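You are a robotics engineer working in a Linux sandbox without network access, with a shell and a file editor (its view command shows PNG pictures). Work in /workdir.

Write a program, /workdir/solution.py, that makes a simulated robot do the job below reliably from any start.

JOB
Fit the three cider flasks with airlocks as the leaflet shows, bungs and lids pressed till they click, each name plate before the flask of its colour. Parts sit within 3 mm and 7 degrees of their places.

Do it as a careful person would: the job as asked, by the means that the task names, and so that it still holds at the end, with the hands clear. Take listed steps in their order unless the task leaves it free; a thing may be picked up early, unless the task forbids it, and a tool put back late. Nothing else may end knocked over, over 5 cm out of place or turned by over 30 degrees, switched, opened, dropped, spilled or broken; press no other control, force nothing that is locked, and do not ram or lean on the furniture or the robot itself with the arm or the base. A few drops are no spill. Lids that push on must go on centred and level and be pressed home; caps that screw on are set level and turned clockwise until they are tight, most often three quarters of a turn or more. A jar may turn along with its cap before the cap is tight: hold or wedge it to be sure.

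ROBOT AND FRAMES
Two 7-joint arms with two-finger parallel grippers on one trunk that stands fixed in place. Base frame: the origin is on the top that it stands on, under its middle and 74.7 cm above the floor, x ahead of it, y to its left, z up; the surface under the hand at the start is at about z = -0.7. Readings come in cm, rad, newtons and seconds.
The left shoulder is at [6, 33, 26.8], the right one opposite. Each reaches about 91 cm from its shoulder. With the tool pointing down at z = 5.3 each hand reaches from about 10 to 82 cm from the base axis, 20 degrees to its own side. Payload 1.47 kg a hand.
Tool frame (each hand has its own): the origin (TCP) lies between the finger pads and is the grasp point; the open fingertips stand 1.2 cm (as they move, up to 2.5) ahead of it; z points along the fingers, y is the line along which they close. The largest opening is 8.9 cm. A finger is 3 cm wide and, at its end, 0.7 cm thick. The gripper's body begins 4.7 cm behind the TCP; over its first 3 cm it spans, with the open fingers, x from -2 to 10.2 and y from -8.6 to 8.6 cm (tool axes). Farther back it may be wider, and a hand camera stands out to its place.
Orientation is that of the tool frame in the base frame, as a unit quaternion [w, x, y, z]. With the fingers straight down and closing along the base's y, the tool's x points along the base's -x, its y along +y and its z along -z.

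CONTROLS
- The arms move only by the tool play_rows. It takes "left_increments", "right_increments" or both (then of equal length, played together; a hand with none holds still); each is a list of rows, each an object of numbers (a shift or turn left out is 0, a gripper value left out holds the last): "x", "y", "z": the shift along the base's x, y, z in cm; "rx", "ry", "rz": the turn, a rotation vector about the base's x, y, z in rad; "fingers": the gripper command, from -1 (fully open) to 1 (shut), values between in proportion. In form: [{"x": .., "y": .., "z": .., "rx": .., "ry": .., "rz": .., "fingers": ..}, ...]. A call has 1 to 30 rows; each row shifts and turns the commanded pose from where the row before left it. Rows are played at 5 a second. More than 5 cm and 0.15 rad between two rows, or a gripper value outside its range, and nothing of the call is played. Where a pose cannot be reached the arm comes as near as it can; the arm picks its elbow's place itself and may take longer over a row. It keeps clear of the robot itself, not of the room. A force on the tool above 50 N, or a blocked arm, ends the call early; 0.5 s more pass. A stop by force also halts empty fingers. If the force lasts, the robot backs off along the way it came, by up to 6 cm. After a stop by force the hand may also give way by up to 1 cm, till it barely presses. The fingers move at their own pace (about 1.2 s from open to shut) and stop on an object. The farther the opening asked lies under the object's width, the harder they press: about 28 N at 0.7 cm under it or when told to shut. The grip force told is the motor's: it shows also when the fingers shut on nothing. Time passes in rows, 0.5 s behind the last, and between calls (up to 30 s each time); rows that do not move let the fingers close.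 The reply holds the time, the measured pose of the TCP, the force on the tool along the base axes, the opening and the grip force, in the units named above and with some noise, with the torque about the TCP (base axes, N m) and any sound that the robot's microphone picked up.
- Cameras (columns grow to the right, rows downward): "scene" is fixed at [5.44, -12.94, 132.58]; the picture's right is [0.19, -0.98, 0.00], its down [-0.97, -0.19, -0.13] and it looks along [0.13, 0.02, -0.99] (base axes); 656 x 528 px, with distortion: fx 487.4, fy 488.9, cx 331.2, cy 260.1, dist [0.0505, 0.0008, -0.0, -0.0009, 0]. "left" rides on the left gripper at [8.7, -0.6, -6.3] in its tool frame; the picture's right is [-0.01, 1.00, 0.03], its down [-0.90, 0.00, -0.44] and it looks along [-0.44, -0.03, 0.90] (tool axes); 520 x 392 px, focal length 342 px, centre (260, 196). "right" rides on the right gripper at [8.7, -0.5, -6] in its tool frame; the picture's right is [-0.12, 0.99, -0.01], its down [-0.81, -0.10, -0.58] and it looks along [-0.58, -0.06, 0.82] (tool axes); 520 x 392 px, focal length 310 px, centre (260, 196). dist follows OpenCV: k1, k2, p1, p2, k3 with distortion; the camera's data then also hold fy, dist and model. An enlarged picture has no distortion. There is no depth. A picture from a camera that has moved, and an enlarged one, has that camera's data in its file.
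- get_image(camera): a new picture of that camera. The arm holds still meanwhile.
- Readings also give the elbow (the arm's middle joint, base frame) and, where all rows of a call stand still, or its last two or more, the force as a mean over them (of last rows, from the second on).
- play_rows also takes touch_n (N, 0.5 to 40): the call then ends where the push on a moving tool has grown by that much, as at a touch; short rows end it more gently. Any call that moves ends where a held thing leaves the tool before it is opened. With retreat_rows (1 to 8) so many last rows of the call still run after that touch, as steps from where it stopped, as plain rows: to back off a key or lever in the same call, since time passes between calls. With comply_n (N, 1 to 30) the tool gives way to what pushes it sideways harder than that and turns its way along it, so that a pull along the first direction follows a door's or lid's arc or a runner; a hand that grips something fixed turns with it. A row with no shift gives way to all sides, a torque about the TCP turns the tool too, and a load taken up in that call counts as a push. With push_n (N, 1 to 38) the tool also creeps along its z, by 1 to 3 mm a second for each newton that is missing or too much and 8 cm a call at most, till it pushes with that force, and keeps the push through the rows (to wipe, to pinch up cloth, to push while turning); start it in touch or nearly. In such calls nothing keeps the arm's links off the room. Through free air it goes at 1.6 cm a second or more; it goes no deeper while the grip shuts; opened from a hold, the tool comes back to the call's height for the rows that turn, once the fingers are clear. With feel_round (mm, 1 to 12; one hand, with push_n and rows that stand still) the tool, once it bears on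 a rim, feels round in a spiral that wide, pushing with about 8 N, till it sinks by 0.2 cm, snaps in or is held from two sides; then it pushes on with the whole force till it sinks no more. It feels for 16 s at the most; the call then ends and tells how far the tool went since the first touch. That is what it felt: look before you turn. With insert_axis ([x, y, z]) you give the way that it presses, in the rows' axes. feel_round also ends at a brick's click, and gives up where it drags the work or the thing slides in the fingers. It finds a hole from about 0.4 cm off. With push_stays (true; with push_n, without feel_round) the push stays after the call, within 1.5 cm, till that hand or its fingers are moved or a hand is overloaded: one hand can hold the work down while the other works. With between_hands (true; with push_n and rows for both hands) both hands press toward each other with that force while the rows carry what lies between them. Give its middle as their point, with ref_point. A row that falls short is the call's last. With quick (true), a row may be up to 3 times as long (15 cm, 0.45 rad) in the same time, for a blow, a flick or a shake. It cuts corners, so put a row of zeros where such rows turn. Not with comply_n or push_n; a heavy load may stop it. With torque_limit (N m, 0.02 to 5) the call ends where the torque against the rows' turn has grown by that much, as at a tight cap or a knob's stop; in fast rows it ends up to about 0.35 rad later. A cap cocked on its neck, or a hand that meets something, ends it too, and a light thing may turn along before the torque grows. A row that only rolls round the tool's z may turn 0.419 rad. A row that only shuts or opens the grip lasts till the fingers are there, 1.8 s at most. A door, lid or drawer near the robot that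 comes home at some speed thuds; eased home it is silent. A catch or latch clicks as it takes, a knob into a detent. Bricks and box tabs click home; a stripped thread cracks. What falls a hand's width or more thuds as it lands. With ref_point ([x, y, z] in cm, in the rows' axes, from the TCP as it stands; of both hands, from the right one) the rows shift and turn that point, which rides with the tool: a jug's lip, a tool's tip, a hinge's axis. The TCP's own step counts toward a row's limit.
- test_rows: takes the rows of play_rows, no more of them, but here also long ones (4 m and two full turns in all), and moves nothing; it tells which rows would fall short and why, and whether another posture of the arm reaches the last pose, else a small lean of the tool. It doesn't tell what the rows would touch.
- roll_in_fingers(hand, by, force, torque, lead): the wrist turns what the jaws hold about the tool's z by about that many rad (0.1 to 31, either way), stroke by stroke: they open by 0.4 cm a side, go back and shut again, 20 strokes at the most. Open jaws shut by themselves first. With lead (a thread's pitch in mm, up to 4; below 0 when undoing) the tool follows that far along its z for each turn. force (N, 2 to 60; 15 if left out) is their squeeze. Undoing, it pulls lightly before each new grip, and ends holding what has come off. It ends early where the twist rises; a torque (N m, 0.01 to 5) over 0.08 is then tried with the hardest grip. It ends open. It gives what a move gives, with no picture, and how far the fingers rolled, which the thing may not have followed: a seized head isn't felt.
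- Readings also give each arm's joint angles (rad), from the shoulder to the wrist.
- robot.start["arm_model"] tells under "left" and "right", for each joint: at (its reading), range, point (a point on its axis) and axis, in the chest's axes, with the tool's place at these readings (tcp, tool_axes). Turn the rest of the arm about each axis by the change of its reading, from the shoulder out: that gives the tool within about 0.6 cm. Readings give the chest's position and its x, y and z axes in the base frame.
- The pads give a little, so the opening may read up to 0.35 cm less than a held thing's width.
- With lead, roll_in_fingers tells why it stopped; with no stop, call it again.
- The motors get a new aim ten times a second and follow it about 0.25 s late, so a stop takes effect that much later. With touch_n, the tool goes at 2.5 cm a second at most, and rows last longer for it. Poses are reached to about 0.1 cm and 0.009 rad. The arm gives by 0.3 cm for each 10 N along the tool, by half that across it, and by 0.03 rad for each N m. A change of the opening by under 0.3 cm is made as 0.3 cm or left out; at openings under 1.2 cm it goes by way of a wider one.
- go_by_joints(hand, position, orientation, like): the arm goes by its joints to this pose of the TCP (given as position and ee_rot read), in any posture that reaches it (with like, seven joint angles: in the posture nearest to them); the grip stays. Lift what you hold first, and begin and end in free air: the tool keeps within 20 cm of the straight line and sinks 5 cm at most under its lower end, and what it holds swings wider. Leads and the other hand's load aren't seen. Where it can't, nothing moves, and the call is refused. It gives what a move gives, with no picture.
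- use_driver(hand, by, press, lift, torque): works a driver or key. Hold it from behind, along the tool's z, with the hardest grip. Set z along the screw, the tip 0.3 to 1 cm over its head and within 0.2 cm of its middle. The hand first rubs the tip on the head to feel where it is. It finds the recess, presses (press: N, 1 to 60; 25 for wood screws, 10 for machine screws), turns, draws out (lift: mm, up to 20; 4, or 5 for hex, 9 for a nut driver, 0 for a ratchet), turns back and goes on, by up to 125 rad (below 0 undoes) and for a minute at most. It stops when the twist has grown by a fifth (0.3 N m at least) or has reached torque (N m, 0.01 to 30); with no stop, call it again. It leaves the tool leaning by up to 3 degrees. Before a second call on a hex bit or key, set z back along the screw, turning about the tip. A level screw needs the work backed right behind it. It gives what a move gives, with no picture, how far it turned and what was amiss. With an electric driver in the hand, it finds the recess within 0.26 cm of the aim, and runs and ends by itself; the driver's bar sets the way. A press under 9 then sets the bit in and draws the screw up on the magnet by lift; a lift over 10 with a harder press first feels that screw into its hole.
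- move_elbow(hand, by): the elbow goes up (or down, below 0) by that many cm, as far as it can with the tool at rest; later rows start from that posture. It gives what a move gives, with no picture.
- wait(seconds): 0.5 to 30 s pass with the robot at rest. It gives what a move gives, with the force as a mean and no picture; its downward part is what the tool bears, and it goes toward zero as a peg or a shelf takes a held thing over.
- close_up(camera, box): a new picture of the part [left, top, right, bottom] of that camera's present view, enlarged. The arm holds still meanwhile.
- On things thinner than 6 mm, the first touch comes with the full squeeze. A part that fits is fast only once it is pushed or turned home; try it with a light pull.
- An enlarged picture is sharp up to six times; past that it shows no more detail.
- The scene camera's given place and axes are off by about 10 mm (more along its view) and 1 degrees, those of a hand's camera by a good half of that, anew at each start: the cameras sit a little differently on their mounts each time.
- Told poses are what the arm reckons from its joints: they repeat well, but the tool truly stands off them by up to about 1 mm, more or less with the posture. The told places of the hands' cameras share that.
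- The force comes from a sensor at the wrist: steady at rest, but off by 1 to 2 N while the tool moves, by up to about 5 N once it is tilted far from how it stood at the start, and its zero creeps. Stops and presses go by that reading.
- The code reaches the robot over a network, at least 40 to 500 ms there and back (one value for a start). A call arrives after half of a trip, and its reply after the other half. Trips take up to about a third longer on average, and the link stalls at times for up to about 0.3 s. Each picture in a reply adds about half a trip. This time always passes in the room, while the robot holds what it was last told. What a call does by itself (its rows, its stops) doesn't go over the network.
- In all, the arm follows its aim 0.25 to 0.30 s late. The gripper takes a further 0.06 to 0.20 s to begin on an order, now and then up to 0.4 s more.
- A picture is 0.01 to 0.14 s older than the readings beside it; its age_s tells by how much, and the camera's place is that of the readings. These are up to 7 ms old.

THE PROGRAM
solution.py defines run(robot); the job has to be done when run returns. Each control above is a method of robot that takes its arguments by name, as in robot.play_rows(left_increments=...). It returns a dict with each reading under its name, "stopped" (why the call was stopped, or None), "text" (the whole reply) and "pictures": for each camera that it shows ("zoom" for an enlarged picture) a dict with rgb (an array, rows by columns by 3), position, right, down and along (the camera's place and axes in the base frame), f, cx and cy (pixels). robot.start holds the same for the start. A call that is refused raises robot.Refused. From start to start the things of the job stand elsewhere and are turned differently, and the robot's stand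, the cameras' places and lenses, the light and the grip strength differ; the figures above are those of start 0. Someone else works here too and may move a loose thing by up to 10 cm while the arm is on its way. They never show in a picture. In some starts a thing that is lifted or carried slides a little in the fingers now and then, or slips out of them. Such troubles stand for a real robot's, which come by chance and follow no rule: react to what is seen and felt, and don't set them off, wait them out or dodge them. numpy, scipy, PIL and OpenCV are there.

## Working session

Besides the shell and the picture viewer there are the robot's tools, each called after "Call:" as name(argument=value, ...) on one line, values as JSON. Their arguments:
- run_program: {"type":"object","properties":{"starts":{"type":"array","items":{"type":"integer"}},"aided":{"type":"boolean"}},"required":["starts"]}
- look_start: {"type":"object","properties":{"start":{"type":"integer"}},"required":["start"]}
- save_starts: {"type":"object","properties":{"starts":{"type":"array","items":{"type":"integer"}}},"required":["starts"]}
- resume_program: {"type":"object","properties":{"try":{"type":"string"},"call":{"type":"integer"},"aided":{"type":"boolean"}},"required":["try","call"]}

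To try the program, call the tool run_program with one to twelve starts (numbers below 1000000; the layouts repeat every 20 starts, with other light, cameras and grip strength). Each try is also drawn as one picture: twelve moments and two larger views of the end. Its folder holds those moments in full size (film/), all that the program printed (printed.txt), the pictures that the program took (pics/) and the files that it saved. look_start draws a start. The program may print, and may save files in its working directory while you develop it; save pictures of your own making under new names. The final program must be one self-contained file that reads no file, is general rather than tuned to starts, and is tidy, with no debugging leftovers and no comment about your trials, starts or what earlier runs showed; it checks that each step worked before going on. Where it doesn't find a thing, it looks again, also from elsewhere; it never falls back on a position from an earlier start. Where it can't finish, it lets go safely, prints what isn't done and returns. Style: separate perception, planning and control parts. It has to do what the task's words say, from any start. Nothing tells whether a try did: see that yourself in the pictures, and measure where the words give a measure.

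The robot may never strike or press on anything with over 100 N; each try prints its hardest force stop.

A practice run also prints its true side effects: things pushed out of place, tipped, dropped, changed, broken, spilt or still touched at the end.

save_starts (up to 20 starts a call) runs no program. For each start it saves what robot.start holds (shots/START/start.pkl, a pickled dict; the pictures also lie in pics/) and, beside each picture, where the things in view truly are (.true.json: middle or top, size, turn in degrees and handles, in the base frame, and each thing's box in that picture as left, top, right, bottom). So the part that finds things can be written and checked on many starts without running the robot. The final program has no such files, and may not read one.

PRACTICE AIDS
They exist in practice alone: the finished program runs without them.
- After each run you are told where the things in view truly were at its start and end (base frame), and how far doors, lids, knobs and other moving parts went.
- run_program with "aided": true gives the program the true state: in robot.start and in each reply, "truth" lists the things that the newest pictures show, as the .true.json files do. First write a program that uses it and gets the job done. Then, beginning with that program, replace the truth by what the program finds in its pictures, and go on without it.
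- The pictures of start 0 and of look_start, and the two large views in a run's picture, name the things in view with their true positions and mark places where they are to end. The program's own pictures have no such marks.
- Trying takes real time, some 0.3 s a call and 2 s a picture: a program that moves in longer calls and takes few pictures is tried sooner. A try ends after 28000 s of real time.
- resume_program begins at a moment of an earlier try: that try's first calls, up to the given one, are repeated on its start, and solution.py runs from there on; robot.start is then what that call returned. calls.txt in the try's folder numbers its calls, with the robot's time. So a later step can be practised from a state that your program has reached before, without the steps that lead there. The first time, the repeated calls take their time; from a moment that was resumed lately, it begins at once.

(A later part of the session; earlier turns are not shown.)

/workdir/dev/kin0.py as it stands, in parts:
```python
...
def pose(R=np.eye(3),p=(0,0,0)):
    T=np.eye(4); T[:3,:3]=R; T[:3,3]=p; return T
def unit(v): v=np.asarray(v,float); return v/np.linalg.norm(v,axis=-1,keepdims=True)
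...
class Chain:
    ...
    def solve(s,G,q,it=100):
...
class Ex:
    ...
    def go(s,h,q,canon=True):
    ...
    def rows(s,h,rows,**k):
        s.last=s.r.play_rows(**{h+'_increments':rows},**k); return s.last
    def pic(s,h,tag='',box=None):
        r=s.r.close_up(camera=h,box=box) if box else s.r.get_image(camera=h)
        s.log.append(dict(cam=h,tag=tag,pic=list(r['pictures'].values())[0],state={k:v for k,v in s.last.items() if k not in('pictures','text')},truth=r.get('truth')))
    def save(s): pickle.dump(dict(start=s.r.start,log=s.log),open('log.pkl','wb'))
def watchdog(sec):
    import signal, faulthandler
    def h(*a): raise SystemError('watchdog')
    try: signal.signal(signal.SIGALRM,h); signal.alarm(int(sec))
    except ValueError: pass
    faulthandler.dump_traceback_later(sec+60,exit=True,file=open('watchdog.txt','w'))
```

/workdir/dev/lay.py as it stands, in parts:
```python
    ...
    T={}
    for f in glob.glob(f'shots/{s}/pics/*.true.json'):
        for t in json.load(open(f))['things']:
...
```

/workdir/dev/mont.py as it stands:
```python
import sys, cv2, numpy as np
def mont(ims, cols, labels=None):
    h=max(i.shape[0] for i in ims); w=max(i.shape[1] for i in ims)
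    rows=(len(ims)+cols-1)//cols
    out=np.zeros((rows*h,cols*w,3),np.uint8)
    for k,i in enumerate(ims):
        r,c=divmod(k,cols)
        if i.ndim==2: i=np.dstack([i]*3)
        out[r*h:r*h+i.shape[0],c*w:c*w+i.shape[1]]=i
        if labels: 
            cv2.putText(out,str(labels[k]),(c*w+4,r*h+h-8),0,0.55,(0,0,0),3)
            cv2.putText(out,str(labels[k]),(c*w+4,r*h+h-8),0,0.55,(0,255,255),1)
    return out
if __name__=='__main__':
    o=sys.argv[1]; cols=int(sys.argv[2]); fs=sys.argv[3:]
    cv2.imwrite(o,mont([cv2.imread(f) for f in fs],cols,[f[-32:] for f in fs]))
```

Call:
run_program(starts=[33,35], aided=true)

```text
start 33: the program ran to its end; ended at 40 s after 36 calls; force stops 0; side effects: none; picture: runs/008_start33/film.png
truly, at the start (base frame, cm): airlock cup middle [36.1, 51.3, 3.8], turned 108.0 degrees; airlock bell middle [28.9, -30.7, 1.6], turned -175.0 degrees; red name plate middle [33.9, -17.9, 2.7], turned 96.0 degrees; airlock cup middle [51.7, 58.1, 3.8], turned 65.0 degrees; airlock bell middle [17.7, 68.7, 1.6], turned 80.0 degrees; yellow name plate middle [34.7, -26.1, 2.7], turned -84.0 degrees; airlock cup middle [47.7, 68.8, 3.8], turned -50.0 degrees; airlock bell middle [49.2, 26.3, 1.6], turned -25.0 degrees; green name plate middle [33.1, -9.8, 2.7], turned -84.0 degrees; rubber bung middle [49.8, 8.4, 1.3], turned -134.0 degrees; airlock lid middle [40.2, 59.0, 1.0], turned -90.0 degrees; rubber bung middle [47.6, -9.1, 1.3], turned -79.0 degrees; airlock lid middle [46.9, -23.3, 1.0], turned 109.0 degrees; rubber bung middle [41.0, 66.8, 1.3], turned 124.0 degrees; airlock lid middle [58.4, 42.6, 1.0], turned 172.0 degrees; airlock rest middle [27.8, 57.8, 1.2], turned -93.0 degrees
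truly, at the end (base frame, cm): airlock cup middle [36.1, 51.3, 3.8], turned 108.0 degrees; airlock bell middle [28.9, -30.7, 1.6], turned -175.0 degrees; red name plate middle [33.9, -17.9, 2.7], turned 96.0 degrees; airlock cup middle [51.7, 58.1, 3.8], turned 65.0 degrees; airlock bell middle [17.7, 68.7, 1.6], turned 80.0 degrees; yellow name plate middle [34.7, -26.1, 2.7], turned -84.0 degrees; airlock cup middle [47.7, 68.8, 3.8], turned -50.0 degrees; airlock bell middle [49.2, 26.3, 1.6], turned -25.0 degrees; green name plate middle [33.1, -9.8, 2.7], turned -84.0 degrees; rubber bung middle [49.8, 8.4, 1.3], turned -134.0 degrees; airlock lid middle [40.2, 59.0, 1.0], turned -90.0 degrees; rubber bung middle [47.6, -9.1, 1.3], turned -79.0 degrees; airlock lid middle [46.9, -23.3, 1.0], turned 109.0 degrees; rubber bung middle [41.0, 66.8, 1.3], turned 124.0 degrees; airlock lid middle [58.4, 42.6, 1.0], turned 172.0 degrees
refused right [ 1.05 -0.75  0.    2.4   0.    0.53  0.  ] it found no way there; nothing moved

start 35: the program ran to its end; ended at 49 s after 44 calls; force stops 0; side effects: none; picture: runs/008_start35/film.png
truly, at the start (base frame, cm): airlock cup middle [19.2, -10.1, 3.8], turned 145.0 degrees; airlock bell middle [36.0, 8.8, 1.6], turned -92.0 degrees; red name plate middle [17.1, -46.1, 2.8], turned 120.0 degrees; airlock cup middle [35.6, 19.7, 3.8], turned -5.0 degrees; airlock bell middle [52.5, -8.9, 1.6], turned 129.0 degrees; yellow name plate middle [21.2, -53.2, 2.8], turned -58.0 degrees; airlock cup middle [14.5, 5.8, 3.8], turned -65.0 degrees; airlock bell middle [40.6, -55.6, 1.6], turned -156.0 degrees; green name plate middle [25.3, -60.2, 2.8], turned -60.0 degrees; rubber bung middle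 [44.3, 5.5, 1.3], turned -124.0 degrees; airlock lid middle [43.4, -3.1, 1.0], turned -157.0 degrees; rubber bung middle [44.8, -16.1, 1.3], turned 110.0 degrees; airlock lid middle [33.9, -76.3, 1.0], turned -97.0 degrees; rubber bung middle [60.0, -36.2, 1.3], turned -74.0 degrees; airlock lid middle [49.2, -27.3, 1.0], turned 152.0 degrees; leaflet middle [64.4, 15.6, 13.4], turned -82.0 degrees
truly, at the end (base frame, cm): airlock cup middle [19.2, -10.1, 3.8], turned 145.0 degrees; airlock bell middle [36.0, 8.8, 1.6], turned -92.0 degrees; red name plate middle [17.1, -46.1, 2.8], turned 120.0 degrees; airlock cup middle [35.6, 19.7, 3.8], turned -5.0 degrees; airlock bell middle [52.5, -8.9, 1.6], turned 129.0 degrees; yellow name plate middle [21.2, -53.2, 2.8], turned -58.0 degrees; airlock cup middle [14.5, 5.8, 3.8], turned -65.0 degrees; airlock bell middle [40.6, -55.6, 1.6], turned -156.0 degrees; green name plate middle [25.3, -60.2, 2.8], turned -60.0 degrees; rubber bung middle [44.3, 5.5, 1.3], turned -124.0 degrees; airlock lid middle [43.4, -3.1, 1.0], turned -157.0 degrees; rubber bung middle [44.8, -16.1, 1.3], turned 110.0 degrees; airlock lid middle [33.9, -76.3, 1.0], turned -97.0 degrees; rubber bung middle [60.0, -36.2, 1.3], turned -74.0 degrees; airlock lid middle [49.2, -27.3, 1.0], turned 152.0 degrees
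refused right [ 1.05 -0.75  0.    2.4   0.    0.53  0.  ] it found no way there; nothing moved
```

```bash
cd /workdir; ls runs/008_start33/pics/*.png runs/008_start35/pics/*.png | xargs -n1 basename | tr '\n' ' '; python3 - <<'E'
import sys,glob,cv2; sys.path.insert(0,'dev')
from mont import mont
fs=sorted(f for f in glob.glob('runs/008_start35/pics/*.png') if '000' not in f and 'scene' not in f)
cv2.imwrite('tmp/a.jpg',mont([cv2.resize(cv2.imread(f),(390,294),interpolation=cv2.INTER_AREA) for f in fs],5,[f[-13:] for f in fs]))
E
```

```text
000_left.png 000_right.png 000_scene.png 001_zoom.png 009_left.png 011_left.png 013_left.png 016_left.png 019_left.png 022_left.png 024_left.png 026_left.png 028_right.png 031_right.png 033_right.png 037_right.png 039_right.png 041_right.png 042_scene.png 000_left.png 000_right.png 000_scene.png 008_left.png 010_left.png 012_left.png 015_left.png 018_left.png 021_left.png 023_left.png 025_left.png 029_right.png 031_right.png 034_right.png 036_right.png 038_right.png 042_right.png 044_right.png 046_right.png 049_right.png 051_right.png 052_scene.png 
```

View /workdir/tmp/a.jpg

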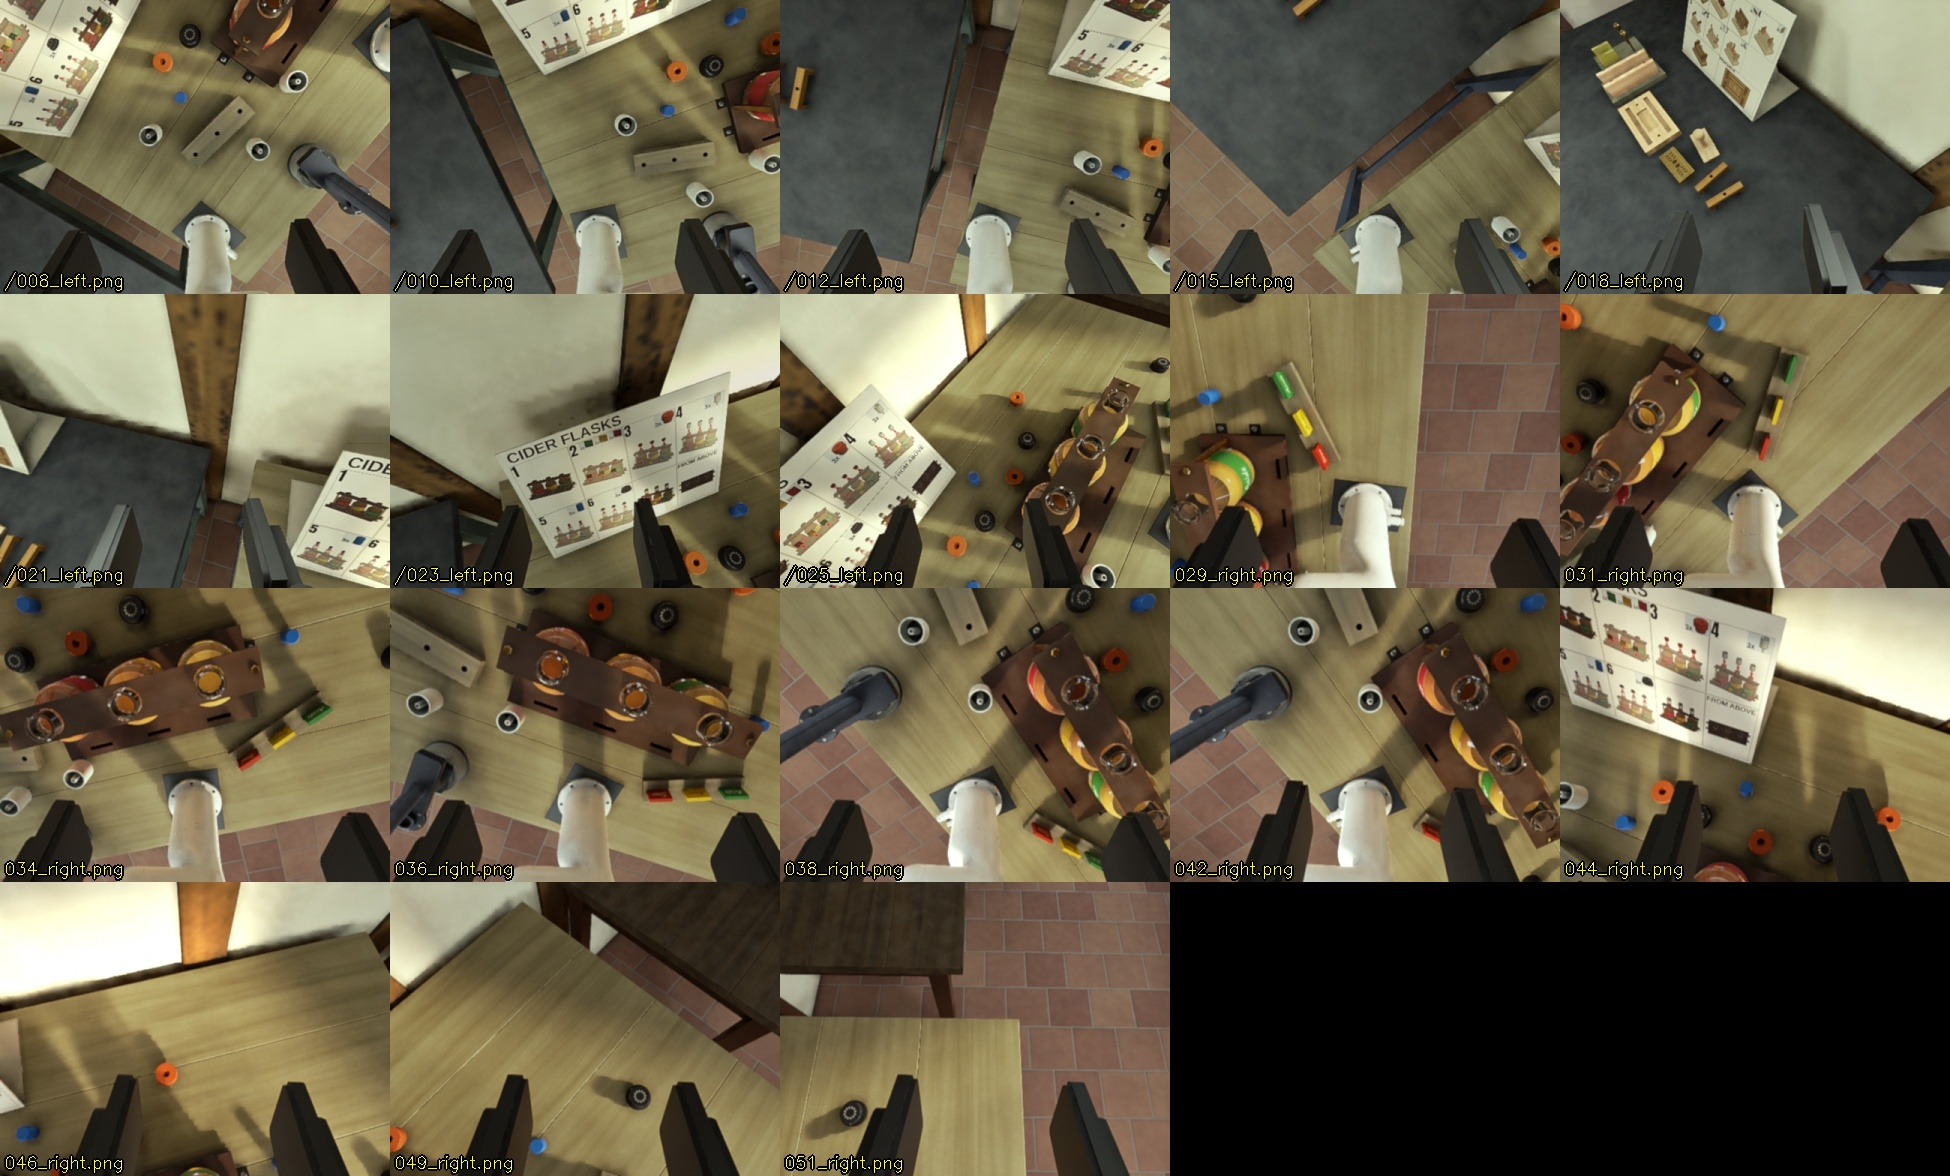

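```bash
cd /workdir; cat > tmp/t.py <<'E'
import json,numpy as np
np.set_printoptions(precision=2,suppress=True)
def ray(n,u,v):
    c=json.load(open(f'runs/003_start7/pics/00{n}_zoom.json'))
    return np.array(c['position']),np.array(c['along'])+np.array(c['right'])*(u-c['cx'])/c['f']+np.array(c['down'])*(v-c['cy'])/c['f'],c['f']
def at(n,u,v,z):
    o,d,_=ray(n,u,v); return o+d*(z-o[2])/d[2]
def above(n,u,v,P):
    o,d,_=ray(n,u,v); t=(P-o)[:2]@d[:2]/(d[:2]@d[:2]); return (o+t*d)[2]
def wid(n,px,P):
    c=json.load(open(f'runs/003_start7/pics/00{n}_zoom.json')); return px*((P-c['position'])@c['along'])/c['f']
z0=-0.9; s=0.93
FR=at(4,302,435,z0); zb=above(4,301,406,FR); print('board h',(zb-z0)/s)
FR=at(4,301,406,zb); FL=at(2,23,210,zb); BR=at(4,635,136,zb)
ex=(FR-FL)/np.linalg.norm(FR-FL); ey=np.cross([0,0,1],ex); O=(FR+FL)/2; O[2]=z0
L=lambda P:np.array([(P-O)@ex,(P-O)@ey,P[2]-z0])/s
print('FR',L(FR),'BR',L(BR))
for n,ps in((2,[(145,245),(127,261),(207,318),(226,302)]),(2,[(353,408),(334,426),(424,490),(443,473)]),(4,[(156,219),(137,238),(228,307),(246,288)])): print('slot',[L(at(n,*p,zb))[:2] for p in ps])
post=at(4,510,208,zb); print('post',L(post),wid(4,40,post)/s); zt=above(3,458,290,post); print('yoke top',(zt-z0)/s)
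for n,p in((3,(417,358)),(3,(544,262)),(1,(177,170)),(1,(288,115)),(3,(311,199))): print(L(at(n,*p,zt)))
print('yoke bottom',(above(3,417,377,at(3,417,358,zt))-z0)/s)
N=at(3,311,199,zt); print('neck top',(above(3,311,140,N)-z0)/s,'d',wid(3,136,N)/s,'flask d',wid(3,275,N-[0,0,8])/s)
print('brackets',[L(at(4,*p,z0+.3)) for p in((449,346),(580,237),(446,383),(490,348),(577,272),(620,236))])
# bung
B=at(6,131,131,z0+2.8); print('bung d',wid(6,153,B)/s,'hole',wid(6,50,B)/s,'plug',wid(6,106,B)/s)
E
python3 tmp/t.py; python3 - <<'E'
import sys,cv2; sys.path.insert(0,'/workdir/dev')
from mont import mont
p='/workdir/runs/003_start7/pics/'
g=lambda f,x,y,w,k=1:cv2.resize((255*(cv2.imread(f)[y:y+w,x:x+w]/255)**k).astype('uint8'),(460,460),interpolation=cv2.INTER_CUBIC)
z=cv2.imread('/workdir/runs/008_start33/pics/001_zoom.png')
cv2.imwrite('/workdir/tmp/a.jpg',mont([g(p+'006_zoom.png',380,240,200),g(p+'007_zoom.png',310,340,170,.5),g(p+'008_zoom.png',365,110,240),cv2.resize(z,None,fx=460/max(z.shape),fy=460/max(z.shape))],4))
E
```

```text
board h 1.5961166172315984
FR [19.55  0.    1.6 ] BR [19.63 17.11  1.6 ]
slot [array([-14.64,   2.03]), array([-14.41,   1.05]), array([-9.83,  1.26]), array([-10.  ,   2.25])]
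slot [array([-2.43,  2.06]), array([-2.23,  1.04]), array([2.4 , 1.27]), array([2.26, 2.24])]
slot [array([9.87, 2.17]), array([10.04,  1.1 ]), array([14.66,  1.21]), array([14.5 ,  2.23])]
post [18.67 11.35  1.6 ] 1.4403522093116452
yoke top 15.022451411087317
[19.74  8.27 15.02]
[19.71 14.09 15.02]
[-19.43   8.42  15.02]
[-19.27  14.18  15.02]
[12.41 11.13 15.02]
yoke bottom 14.206915210077895
neck top 17.52399816151069 d 4.335375884164463 flask d 9.244571472792877
brackets [array([20.7 ,  6.05,  0.32]), array([20.7 , 12.93,  0.32]), array([21.74,  4.81,  0.32]), array([21.8 ,  6.98,  0.32]), array([21.71, 11.63,  0.32]), array([21.71, 13.97,  0.32])]
bung d 4.102516280061949 hole 1.3406915947914868 plug 2.842266180957952
```

View /workdir/tmp/a.jpg

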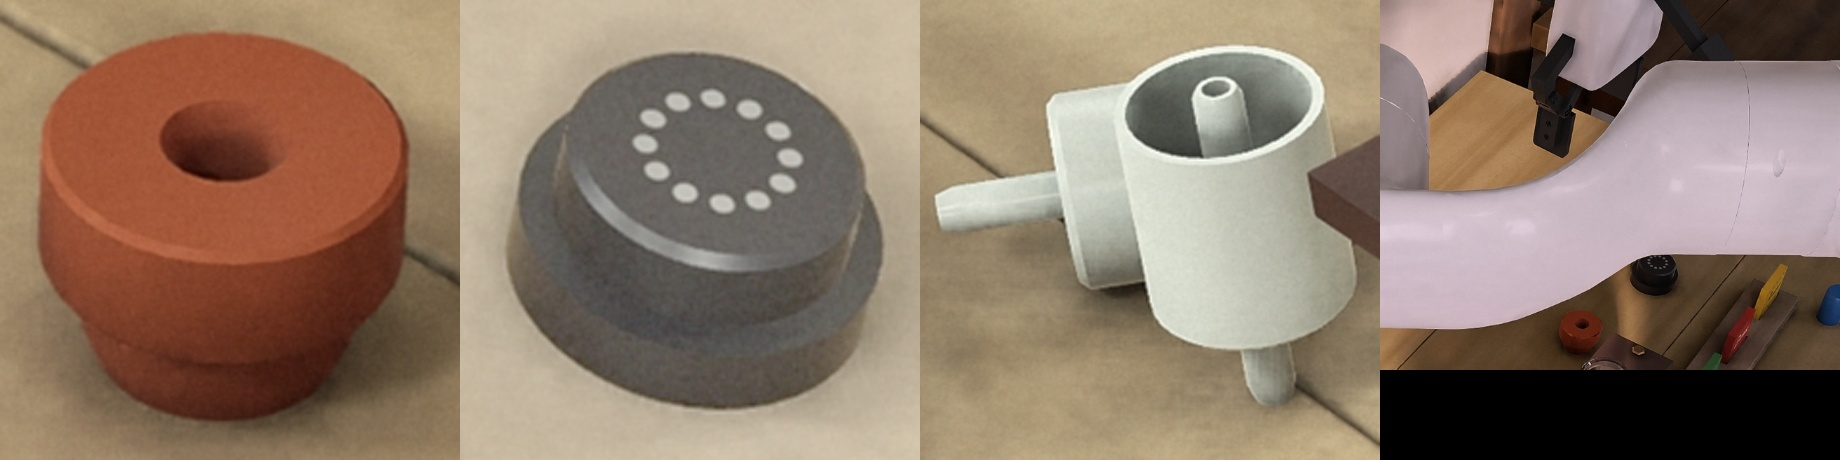

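```bash
cd /workdir; cat >> dev/kin0.py <<'E'
def campose(p): return pose(Rotation.from_matrix(np.c_[p['right'],p['down'],p['along']]).as_matrix(),p['position'])
def toolpose(r,h):
    w,x,y,z=r[h+'_ee_rot']; return pose(Rotation.from_quat([x,y,z,w]).as_matrix(),r[h+'_position'])
def lookat(eye,tgt,down):
    z=unit(np.array(tgt)-eye); x=unit(np.cross(down,z)); return pose(np.c_[x,np.cross(z,x),z],eye)
def downpose(p,yaw):
    x=np.array([np.cos(yaw),np.sin(yaw),0]); z=np.array([0,0,-1.]); return pose(np.c_[x,np.cross(z,x),z],p)
def best(e,h,G):
    c=e.c[h]; d=G[:2,3]-c.point[0,:2]; a=np.arctan2(d[1],d[0])*e.sg[h][0]; out=[]
    for j7 in(-2,0,2):
        for j6 in(1.5,0.4,-0.7):
            q,err=c.solve(G,np.array([a,0.1,0,1.8,0,j6,j7])*e.sg[h],50)
            if err<1e-4: out.append((abs(q[2])+abs(q[4])+0.3*abs(q[6])+abs(q[0]*e.sg[h][0]-a),q))
    if not out: print('no ik',h,G[:3,3]); return None
    return min(out,key=lambda o:o[0])[1]
def goto(e,h,G):
    q=best(e,h,G); return q is not None and e.go(h,q,False)
def line(e,h,d,step=2.,**k):
    n=min(30,max(1,int(np.ceil(np.linalg.norm(d)/step)))); return e.rows(h,[dict(zip('xyz',(np.array(d)/n).tolist()))]*n,**k)
def fing(e,h,w): return e.rows(h,[{'fingers':float(np.clip(1-2*w/8.88,-1,1))}])
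def boxat(C,f,P,r):
    d=np.linalg.inv(C)@[*P,1]; u=260+f*d[0]/d[2]; v=196+f*d[1]/d[2]; r=f*r/d[2]
    return [int(max(0,u-r*1.33)),int(max(0,v-r)),int(min(520,u+r*1.33)),int(min(392,v+r))]
class Mock:
    class Refused(Exception): pass
    def __init__(s,S): s.start=S; s.S=dict(S)
    def go_by_joints(s,hand,position,orientation,like):
        s.S={**s.S,hand+'_joint angles':np.array(like),hand+'_position':position,hand+'_ee_rot':orientation}; print(hand,np.round(like,2),np.round(position,1)); return s.S
    def __getattr__(s,n): return lambda **k:s.S
E
cat > solution.py <<'E'
import sys; sys.path.insert(0,'/workdir/dev')
from kin0 import *
def run(robot):
    watchdog(900); e=Ex(robot); S=robot.start
    M={h:np.linalg.inv(toolpose(S,h))@campose(S['pictures'][h]) for h in e.c}
    sc=S['pictures']['scene']; d=sc['along']+sc['right']*(299-sc['cx'])/sc['f']+sc['down']*(253-sc['cy'])/sc['f']
    N1=sc['position']+d*(16.7-sc['position'][2])/d[2]; ex=sc['right']; ey=np.cross([0,0,1],ex); N=N1+12*ex; print(N)
    up=np.array([0,0,1.])
    def look(h,eye,tgt,down):
        if goto(e,h,lookat(np.array(eye),tgt,down)@np.linalg.inv(M[h])): e.pic(h,'rack')
    try:
        line(e,'left',[0,0,8]); e.go('left',[0.3,-0.6,0,1.85,0,1.63,0])
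        for o,t,dn in (((0,-8,30),(0,-3,-8),-ex),((-14,-6,27),(-2,-3,-8),-ey+ex),((0,8,28),(0,-3,-8),-ey),((16,-8,25),(2,-3,-8),-ey-ex),((12,-8,20),(10,-4,-8),-ex),((-8,-9,20),(-10,-4,-8),ex)):
            f=lambda o:N+o[0]*ex+o[1]*ey+o[2]*up
            look('right',f(o),f(t),dn)
        e.go('right',[-0.3,-0.4,0,1.85,0,1.63,0])
        C=lookat(np.array([42,4,50.]),[42,-28,47],-up); goto(e,'left',C@np.linalg.inv(M['left'])); fl=S['pictures']['left']['f']
        P=np.array([42,-30,44.])
        for yaw in(0,-1.57):
            goto(e,'right',downpose(P-[0,0,6],yaw))
            for w in((8.9,5.2,1.0) if yaw else (8.9,)): fing(e,'right',w); e.pic('left','grip'); e.pic('right','fing')
        for name,p,z,w,yaw in(('bung',(51.5,-29.7),3.3,4.1,0),('lid',(57.1,-53.3),2.3,4.8,0),('plate',(41.3,-63.6),5.0,0.8,np.radians(138-180)),('bell',(16.4,-6.4),4.0,2.4,2.0),('cup',(37.8,8.0),7.0,4.1,1.2)):
            goto(e,'right',downpose([*p,28],yaw)); fing(e,'right',w+1.5)
            line(e,'right',[0,0,z+9-28],4); e.pic('right',name+'_above')
            line(e,'right',np.array([*p,z])-e.last['right_position'])
            r=fing(e,'right',w-0.7); print(name,r['right_position'],r['right_gripper_width'],r['right_gripper_force'],r['right_force'],r['stopped'])
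            line(e,'right',[0,0,28-z],4); goto(e,'right',downpose(P+[0,0,6],-1.57 if name=='bell' else 0)); e.pic('right',name+'_held'); 
            e.pic('left',name+'_side',boxat(C,fl,P+[0,0,3],5))
            e.rows('right',[{'rz':(0.39 if name=='bell' else -0.39)}]*4); e.pic('left',name+'_side',boxat(C,fl,P+[0,0,3.5],5 if name=='cup' else 3.2))
            e.rows('right',[{'rx':0.14}]*7); e.pic('left',name+'_under',boxat(C,fl,P+[0,2,4.5],4)); e.rows('right',[{'rx':-0.14}]*7)
            goto(e,'right',downpose([*p,28],yaw)); line(e,'right',np.array([*p,z+2])-e.last['right_position'],4)
            r=line(e,'right',[0,0,-2.3],0.2,touch_n=3); print(r['right_position'],r['right_force'],r['stopped'])
            fing(e,'right',w+1.5); line(e,'right',[0,0,28-z],4)
    finally: e.save()
E
cd tmp; timeout 100 python3 -c "
import sys; sys.path[:0]=['/workdir','/workdir/dev']
import solution,kin0,pickle
solution.run(kin0.Mock(pickle.load(open('/workdir/shots/18/start.pkl','rb'))))" | cut -c1-100 | head -24
```

```text
[ 36.81693129 -23.40345519  16.7       ]
left [-0.3  -0.6   0.    1.85  0.    1.63  0.  ] [36.2 42.3 50.2]
right [ 0.46 -0.53  0.31  2.12 -0.29  1.77  2.19] [ 29.6 -19.5  37.5]
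right [ 0.59 -1.11  0.2   2.59 -0.1   1.24 -0.22] [ 27.  -16.7  35.7]
right [ 0.3  -0.65  0.05  2.25 -0.08  1.36  0.24] [ 37.5 -23.2  37.2]
right [-0.11 -1.34 -0.01  2.71  0.07  1.34  0.62] [ 27.9 -33.8  34.1]
right [ 0.1  -0.84  0.28  2.6  -0.23  1.37  1.83] [ 31.1 -30.7  27.9]
right [ 0.61 -1.21 -0.45  2.86  0.08  1.08 -1.4 ] [ 28.9 -20.6  27.2]
right [-0.3  -0.4   0.    1.85  0.    1.63  0.  ] [ 40.  -43.5  43.5]
left [-0.19 -0.22  0.16  1.9  -0.37  0.56  0.16] [63.6 36.3 51.4]
left [-0.08  0.15  0.33  1.96 -0.75 -0.5   0.31] [66.5  5.8 47.5]
left [ 0.03  0.53  0.49  2.01 -1.12 -1.57  0.47] [41.6 -5.4 45.3]
right [ 0.08 -0.38  0.    1.98  0.    1.54  0.08] [ 42. -30.  38.]
right [ 0.08 -0.38  0.    1.98  0.    1.54  1.65] [ 42. -30.  38.]
right [ 0.07 -0.07 -0.    1.97 -0.    1.24  0.07] [ 51.5 -29.7  28. ]
bung [51.50000000000002, -29.699999999999992, 28.000000000000014] 8.88 0.2 [0.0, 0.0, 0.0] None
right [ 0.08 -0.23 -0.    1.48 -0.    1.89  0.08] [ 42. -30.  50.]
right [ 0.07 -0.07 -0.    1.97 -0.    1.24  0.07] [ 51.5 -29.7  28. ]
[51.50000000000001, -29.699999999999992, 28.000000000000014] [0.0, 0.0, 0.0] None
right [-0.4   0.25  0.02  1.58 -0.01  1.31 -0.37] [ 57.1 -53.3  28. ]
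lid [57.10000000000002, -53.3, 28.000000000000014] 8.88 0.2 [0.0, 0.0, 0.0] None
right [ 0.08 -0.23 -0.    1.48 -0.    1.89  0.08] [ 42. -30.  50.]
right [-0.4   0.25  0.02  1.58 -0.01  1.31 -0.37] [ 57.1 -53.3  28. ]
[57.10000000000002, -53.3, 28.000000000000014] [0.0, 0.0, 0.0] None
```

```bash
cd /workdir; python3 - <<'E'
s=open('solution.py').read()
s=s.replace("C=lookat(np.array([42,4,50.]),[42,-28,47],-up); goto(e,'left',C@np.linalg.inv(M['left']));","C=lookat(np.array([34,-1,49.]),[52,-23,47],-up); QL=best(e,'left',C@np.linalg.inv(M['left'])); e.go('left',QL,False); away=QL-[0.9,0,0,0,0,0,0]; Y=0.686;")
s=s.replace("P=np.array([42,-30,44.])","P=np.array([54,-25.5,44.])").replace("downpose(P-[0,0,6],yaw)","downpose(P-[0,0,6],yaw+Y)").replace("-1.57 if name=='bell' else 0","Y").replace("(0.39 if name=='bell' else -0.39)","-0.39")
s=s.replace("{'rx':0.14}","{'rx':0.14*np.cos(Y),'ry':0.14*np.sin(Y)}").replace("{'rx':-0.14}","{'rx':-0.14*np.cos(Y),'ry':-0.14*np.sin(Y)}").replace("P+[0,2,4.5]","P+[-1.3,1.5,4.5]")
s=s.replace("            goto(e,'right',downpose([*p,28],yaw)); fing","            if name in('bell','cup'): e.go('left',away,False)\n            goto(e,'right',downpose([*p,28],yaw)); fing")
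s=s.replace("            e.pic('left',name+'_side',boxat(C,fl,P+[0,0,3],5))","            if name in('bell','cup'): e.go('left',QL,False)\n            e.pic('left',name+'_side',boxat(C,fl,P+[0,0,3],5))")
s=s.replace("            goto(e,'right',downpose([*p,28],yaw)); line","            if name in('bell','cup'): e.go('left',away,False)\n            goto(e,'right',downpose([*p,28],yaw)); line")
open('solution.py','w').write(s)
E
cd tmp; timeout 100 python3 -c "
import sys; sys.path[:0]=['/workdir','/workdir/dev']
import solution,kin0,pickle
solution.run(kin0.Mock(pickle.load(open('/workdir/shots/18/start.pkl','rb'))))" | cut -c1-100 | grep -E "^left|no ik| 28. \]"
```

```text
left [-0.3  -0.6   0.    1.85  0.    1.63  0.  ] [36.2 42.3 50.2]
left [-0.16 -0.26  0.28  2.03 -0.06  0.55 -0.1 ] [61.6 25.9 45.2]
left [-0.03  0.09  0.56  2.21 -0.12 -0.52 -0.2 ] [60.1 -1.1 41.8]
left [ 0.11  0.43  0.85  2.39 -0.19 -1.6  -0.3 ] [39.7 -8.6 44.5]
right [ 0.07 -0.07 -0.    1.97 -0.    1.24  0.07] [ 51.5 -29.7  28. ]
right [ 0.07 -0.07 -0.    1.97 -0.    1.24  0.07] [ 51.5 -29.7  28. ]
right [-0.4   0.25  0.02  1.58 -0.01  1.31 -0.37] [ 57.1 -53.3  28. ]
right [-0.4   0.25  0.02  1.58 -0.01  1.31 -0.37] [ 57.1 -53.3  28. ]
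right [-0.71 -0.04 -0.    1.93 -0.    1.25  0.02] [ 41.3 -63.6  28. ]
right [-0.71 -0.04 -0.    1.93 -0.    1.25  0.02] [ 41.3 -63.6  28. ]
left [-0.79  0.43  0.85  2.39 -0.19 -1.6  -0.3 ] [59.6 33.5 44.5]
right [ 1.19 -0.67  0.    2.47  0.    1.34 -0.8 ] [16.4 -6.4 28. ]
left [ 0.11  0.43  0.85  2.39 -0.19 -1.6  -0.3 ] [39.7 -8.6 44.5]
left [-0.79  0.43  0.85  2.39 -0.19 -1.6  -0.3 ] [59.6 33.5 44.5]
right [ 1.19 -0.67  0.    2.47  0.    1.34 -0.8 ] [16.4 -6.4 28. ]
left [-0.79  0.43  0.85  2.39 -0.19 -1.6  -0.3 ] [59.6 33.5 44.5]
right [ 0.9   0.14  0.01  1.72 -0.    1.28 -0.29] [37.8  8.  28. ]
left [ 0.11  0.43  0.85  2.39 -0.19 -1.6  -0.3 ] [39.7 -8.6 44.5]
left [-0.79  0.43  0.85  2.39 -0.19 -1.6  -0.3 ] [59.6 33.5 44.5]
right [ 0.9   0.14  0.01  1.72 -0.    1.28 -0.29] [37.8  8.  28. ]
```

Call:
run_program(starts=[18], aided=true)

```text
start 18: the program ran to its end; ended at 310 s after 153 calls; force stops 0; side effects: none; picture: runs/009_start18/film.png
truly, at the start (base frame, cm): airlock cup middle [47.9, -5.1, 3.4], turned 129.0 degrees; airlock bell middle [16.4, -6.4, 1.4], turned -132.0 degrees; red name plate middle [41.3, -63.6, 2.5], turned 138.0 degrees; airlock cup middle [37.8, 8.0, 3.4], turned -32.0 degrees; airlock bell middle [35.3, 21.1, 1.4], turned 87.0 degrees; yellow name plate middle [30.1, -53.5, 2.5], turned 138.0 degrees; airlock cup middle [49.1, 19.3, 3.4], turned -162.0 degrees; airlock bell middle [12.6, 7.6, 1.4], turned -44.0 degrees; green name plate middle [35.7, -58.5, 2.5], turned 139.0 degrees; rubber bung middle [51.5, -29.7, 1.1], turned -31.0 degrees; airlock lid middle [43.2, 16.1, 0.8], turned 80.0 degrees; rubber bung middle [58.1, -41.7, 1.1], turned -13.0 degrees; airlock lid middle [57.1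, -53.3, 0.8], turned -111.0 degrees; rubber bung middle [49.7, -73.7, 1.1], turned 63.0 degrees; airlock lid middle [54.5, -7.9, 0.8], turned 29.0 degrees; leaflet middle [66.1, 19.9, 12.6], turned -84.0 degrees
truly, at the end (base frame, cm): airlock cup middle [47.9, -5.1, 3.4], turned 129.0 degrees; airlock bell middle [16.5, -6.2, 1.4], turned -132.0 degrees; red name plate middle [41.4, -63.7, 2.5], turned 138.0 degrees; airlock cup middle [37.8, 8.1, 3.4], turned -32.0 degrees; airlock bell middle [35.3, 21.1, 1.4], turned 87.0 degrees; yellow name plate middle [30.1, -53.5, 2.5], turned 138.0 degrees; airlock bell middle [12.6, 7.6, 1.4], turned -44.0 degrees; green name plate middle [35.7, -58.5, 2.5], turned 139.0 degrees; rubber bung middle [51.7, -29.7, 1.1], turned -32.0 degrees; airlock lid middle [43.2, 16.1, 0.8], turned 80.0 degrees; rubber bung middle [58.1, -41.7, 1.1], turned -13.0 degrees; airlock lid middle [57.2, -53.4, 0.8], turned -111.0 degrees; rubber bung middle [49.7, -73.7, 1.1], turned 63.0 degrees; airlock lid middle [54.5, -7.9, 0.8], turned 29.0 degrees; airlock rest middle [28.9, 11.5, 1.0], turned -82.0 degrees; leaflet middle [66.1, 19.9, 12.6], turned -84.0 degrees
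[ 36.81693129 -23.40345519  16.7       ]
off left [ 0.11  0.43  0.85  2.39 -0.19 -1.6  -0.3 ] [-0.316, -0.597, 1.133, 2.559, -3.046, 1.248, -2.646] None
off right [ 0.14  0.04  0.01  1.55 -0.    1.54 -0.53] [-0.019, 0.047, 0.18, 1.55, -0.012, 1.548, -0.522] None
bung [51.41, -29.75, 3.3] 3.73 10.7 [0.1, 0.2, 0.6] None
[51.59, -29.67, 3.31] [0.1, -0.2, 0.4] stopped in row 12 (right hand): the force on the tool changed by as much as was asked; the commanded pose now lies on the row's line, as far along as the tool got
lid [57.08, -53.31, 2.33] 4.72 21.9 [0.0, -0.3, 0.5] None
[57.13, -53.36, 2.34] [0.1, -0.1, 0.9] stopped in row 12 (right hand): the force on the tool changed by as much as was asked; the commanded pose now lies on the row's line, as far along as the tool got
off right [-0.71 -0.04 -0.    1.93 -0.    1.25  0.02] [-0.511, -0.035, -0.199, 1.93, -0.007, 1.244, 0.023] None
plate [41.33, -63.52, 4.98] 0.76 28.1 [0.2, 0.0, 0.2] None
[41.35, -63.64, 5.74] [0.2, 0.2, 0.3] stopped in row 9 (right hand): the force on the tool changed by as much as was asked; the commanded pose now lies on the row's line, as far along as the tool got
off left [-0.79  0.43  0.85  2.39 -0.19 -1.6  -0.3 ] [-1.225, -0.602, 1.141, 2.56, -3.037, 1.258, -2.646] None
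bell [16.39, -6.45, 4.08] 2.35 21.8 [0.1, 0.0, 0.5] None
off left [ 0.11  0.43  0.85  2.39 -0.19 -1.6  -0.3 ] [2.094, -0.667, -1.182, 2.538, 2.873, 1.147, 2.651] None
off left [ 0.17  0.06  0.17  2.44  0.83 -0.68  0.68] [0.403, 0.063, -0.07, 2.447, 0.813, -0.672, 0.707] None
off left [-0.79  0.43  0.85  2.39 -0.19 -1.6  -0.3 ] [-1.223, -0.607, 1.141, 2.562, -3.033, 1.253, -2.644] None
[16.5, -6.22, 4.06] [0.3, -0.2, 1.0] stopped in row 12 (right hand): the force on the tool changed by as much as was asked; the commanded pose now lies on the row's line, as far along as the tool got
off left [-0.79  0.43  0.85  2.39 -0.19 -1.6  -0.3 ] [-1.225, -0.599, 1.14, 2.56, -3.046, 1.26, -2.644] None
cup [37.81, 7.97, 7.02] 3.89 15.4 [0.1, -0.1, 0.7] None
off left [ 0.11  0.43  0.85  2.39 -0.19 -1.6  -0.3 ] [2.087, -0.661, -1.176, 2.539, 2.878, 1.148, 2.653] None
off left [-0.79  0.43  0.85  2.39 -0.19 -1.6  -0.3 ] [-1.227, -0.602, 1.143, 2.562, -3.037, 1.26, -2.644] None
[37.81, 8.03, 7.02] [0.3, -0.1, 0.9] stopped in row 12 (right hand): the force on the tool changed by as much as was asked; the commanded pose now lies on the row's line, as far along as the tool got
```

```bash
cd /workdir; cat > dev/show.py <<'E'
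import sys,pickle,cv2,re; sys.path.insert(0,'/workdir/dev')
from mont import mont
L=pickle.load(open(sys.argv[1]+'/log.pkl','rb'))['log']; k=float(sys.argv[4]) if len(sys.argv)>4 else 1
S=[(i,l) for i,l in enumerate(L) if re.search(sys.argv[2],l['tag'])]
cv2.imwrite('/workdir/tmp/a.jpg',mont([cv2.resize(l['pic']['rgb'][...,::-1],None,fx=k,fy=k,interpolation=cv2.INTER_AREA) for i,l in S],int(sys.argv[3]),[f"{i} {l['tag']}" for i,l in S]))
E
python3 dev/show.py runs/009_start18 . 7 0.55
```

```text
(no output)
```

View /workdir/tmp/a.jpg

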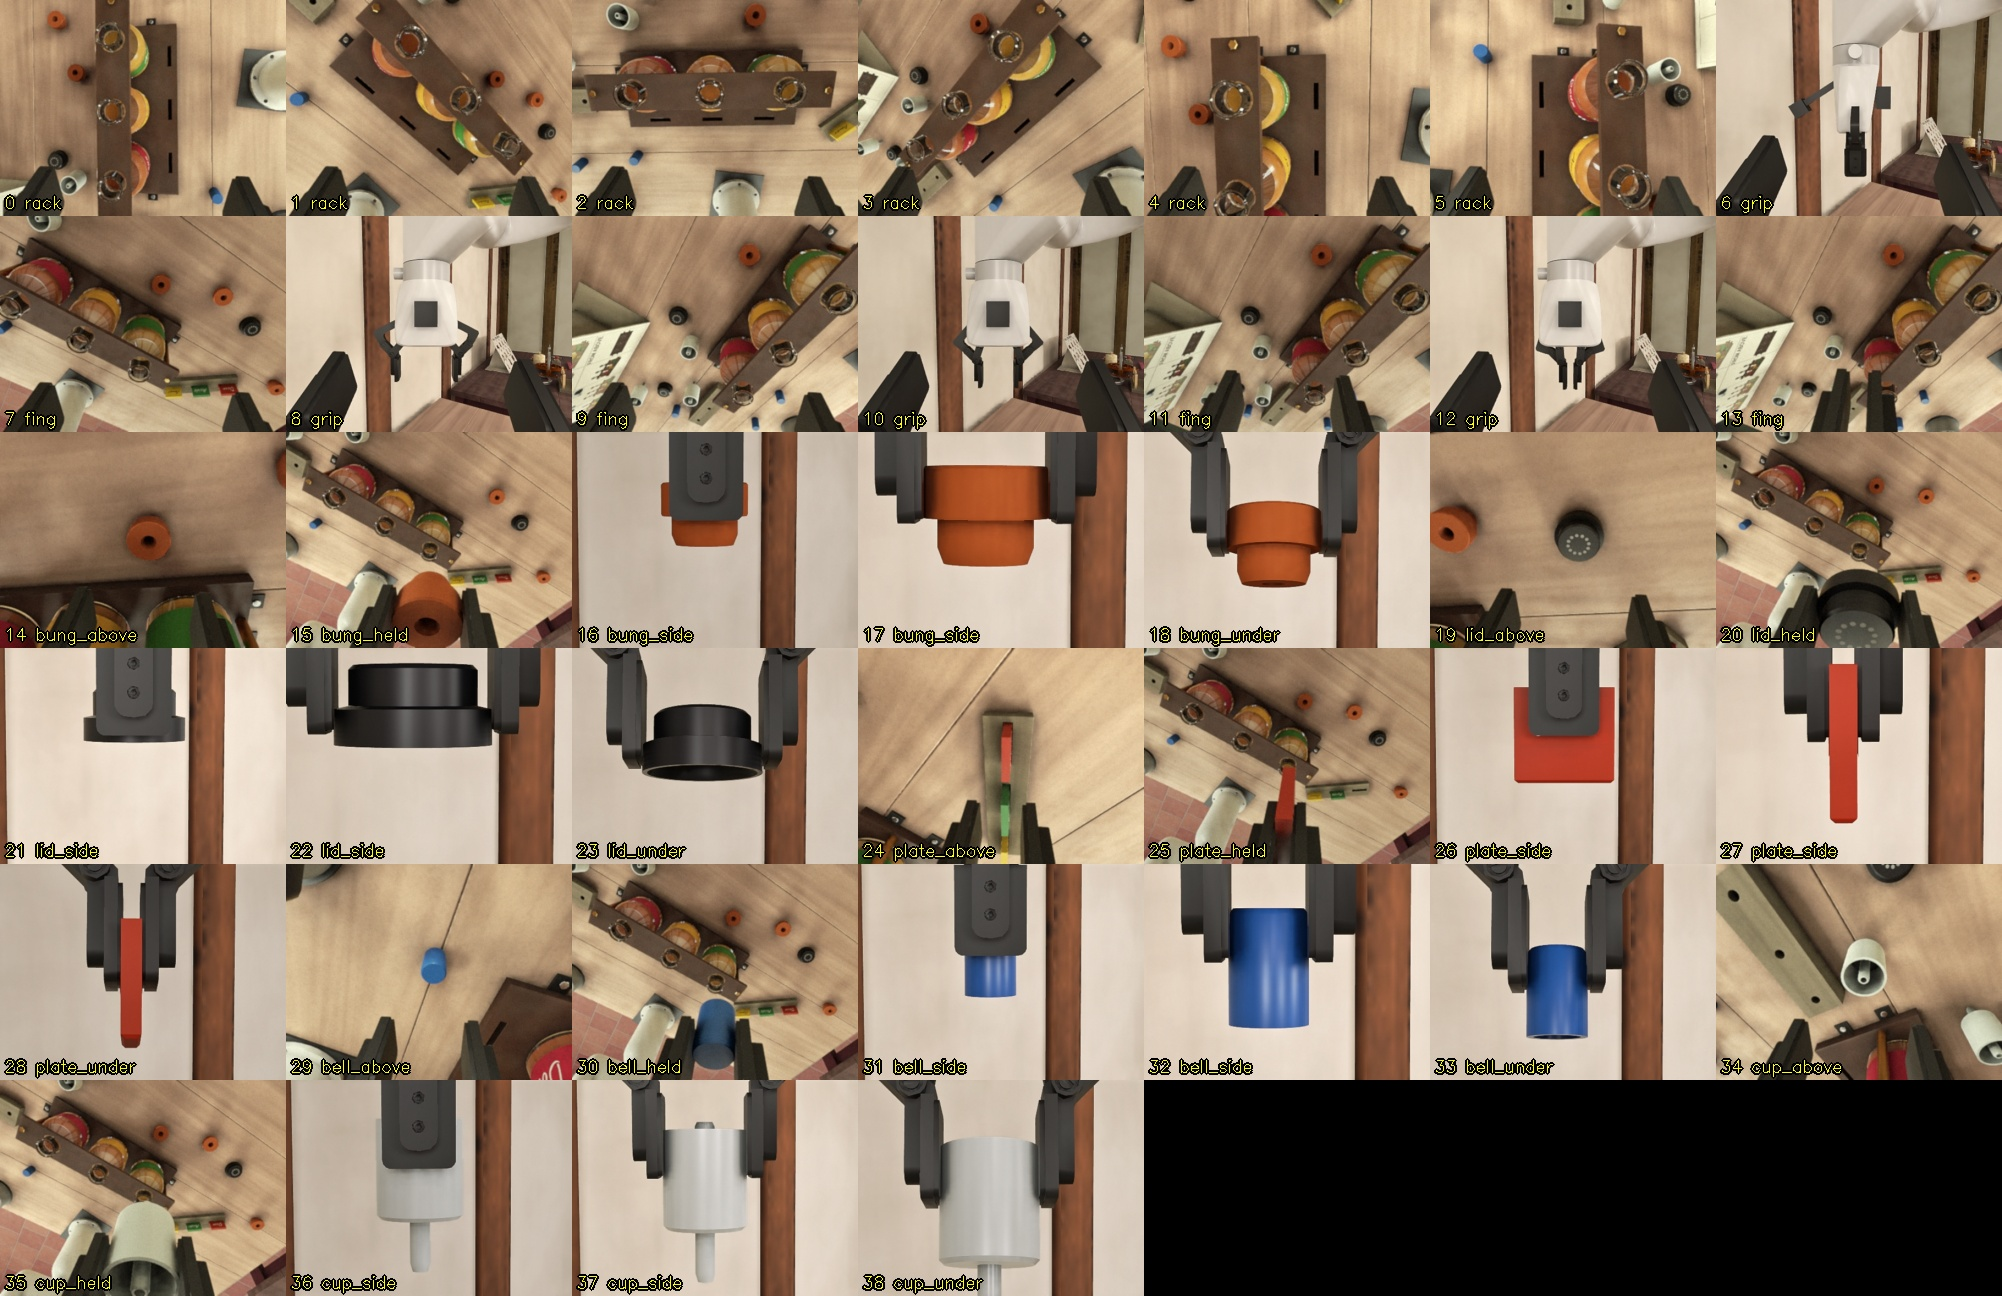

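```bash
cd /workdir
cat > tmp/t.py <<'E'
import sys,json,glob; sys.path.insert(0,'/workdir/dev')
from kin0 import *
from mont import mont
import cv2
np.set_printoptions(precision=2,suppress=True,linewidth=200)
obs={}
for s in range(20):
    for f in glob.glob(f'shots/{s}/pics/*.true.json'):
        for t in json.load(open(f))['things']:
            if t['name']!='leaflet': obs[s,t['name'].split()[-1]]=np.array(t['size'])
S={s:1. for s,_ in obs}
for _ in range(20):
    N={n:np.mean([v/S[s] for (s,m),v in obs.items() if m==n],0) for _,n in obs}; k=4.2/N['cup'][0]; N={n:v*k for n,v in N.items()}
    S={s:sum(v@N[n] for (t,n),v in obs.items() if t==s)/sum(N[n]@N[n] for (t,n) in obs if t==s) for s in S}
print(N,{s:round(float(v),3) for s,v in S.items()})
L=pickle.load(open('runs/009_start18/log.pkl','rb'))['log']
def ortho(i,ax,x0,x1,z0,z1,k,sc=1,g=1,step=1):
    l=L[i]; T=toolpose(l['state'],'right'); p=l['pic']; C=np.linalg.inv(campose(p))@T
    u,v=np.meshgrid(np.arange(x0,x1,1/k),np.arange(z0,z1,1/k)); P=np.zeros(u.shape+(3,)); P[...,ax]=u*sc; P[...,2]=v*sc
    Q=P@C[:3,:3].T+C[:3,3]; im=cv2.remap(p['rgb'][...,::-1],(p['cx']+p['f']*Q[...,0]/Q[...,2]).astype('f4'),(p['cy']+p['f']*Q[...,1]/Q[...,2]).astype('f4'),cv2.INTER_CUBIC)
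    im=(255*(im/255)**g).astype('uint8'); o=im.copy()
    for x in range(int(np.ceil(x0)),int(x1)+1,step): cv2.line(o,(int((x-x0)*k),0),(int((x-x0)*k),9999),(255,0,0),1); cv2.putText(im,str(x),(int((x-x0)*k),12),0,.4,(255,0,0))
    for z in range(int(np.ceil(z0)),int(z1)+1,step): cv2.line(o,(0,int((z-z0)*k)),(9999,int((z-z0)*k)),(255,0,0),1); cv2.putText(im,str(z),(0,int((z-z0)*k)),0,.4,(255,0,0))
    return cv2.addWeighted(im,.7,o,.3,0)
a=mont([ortho(6,0,-8,14,-26,4,20,step=2)]+[ortho(i,1,-11,11,-26,4,20,step=2) for i in(8,10,12)],4)
s=S[18]; b=np.hstack([ortho(17,1,-3,3,-0.5,8.5,60,s),ortho(22,1,-3.5,3.5,-.5,8.5,60,s,.6),ortho(32,1,-2.5,2.5,-.5,8.5,60,s),ortho(37,1,-3,3,-.5,8.5,60,s),ortho(27,1,-2.5,2.5,-.5,8.5,60,s)])
cv2.imwrite('tmp/a.jpg',mont([a,b],1))
E
python3 tmp/t.py
```

```text
{'cup': array([4.2 , 4.2 , 7.83]), 'bell': array([2.5 , 2.5 , 3.61]), 'plate': array([4.81, 0.8 , 4.62]), 'bung': array([4.2, 4. , 3. ]), 'lid': array([4.98, 4.98, 2.47]), 'rest': array([18.87,  5.63,  2.8 ]), 'block': array([21.88,  5.2 ,  1.62])} {0: 1.065, 1: 0.923, 2: 0.981, 3: 0.959, 4: 1.013, 5: 1.032, 6: 0.933, 7: 0.928, 8: 0.959, 9: 1.076, 10: 0.928, 11: 1.004, 12: 0.946, 13: 1.047, 15: 1.043, 16: 1.0, 17: 0.975, 18: 0.969, 19: 1.004}
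```

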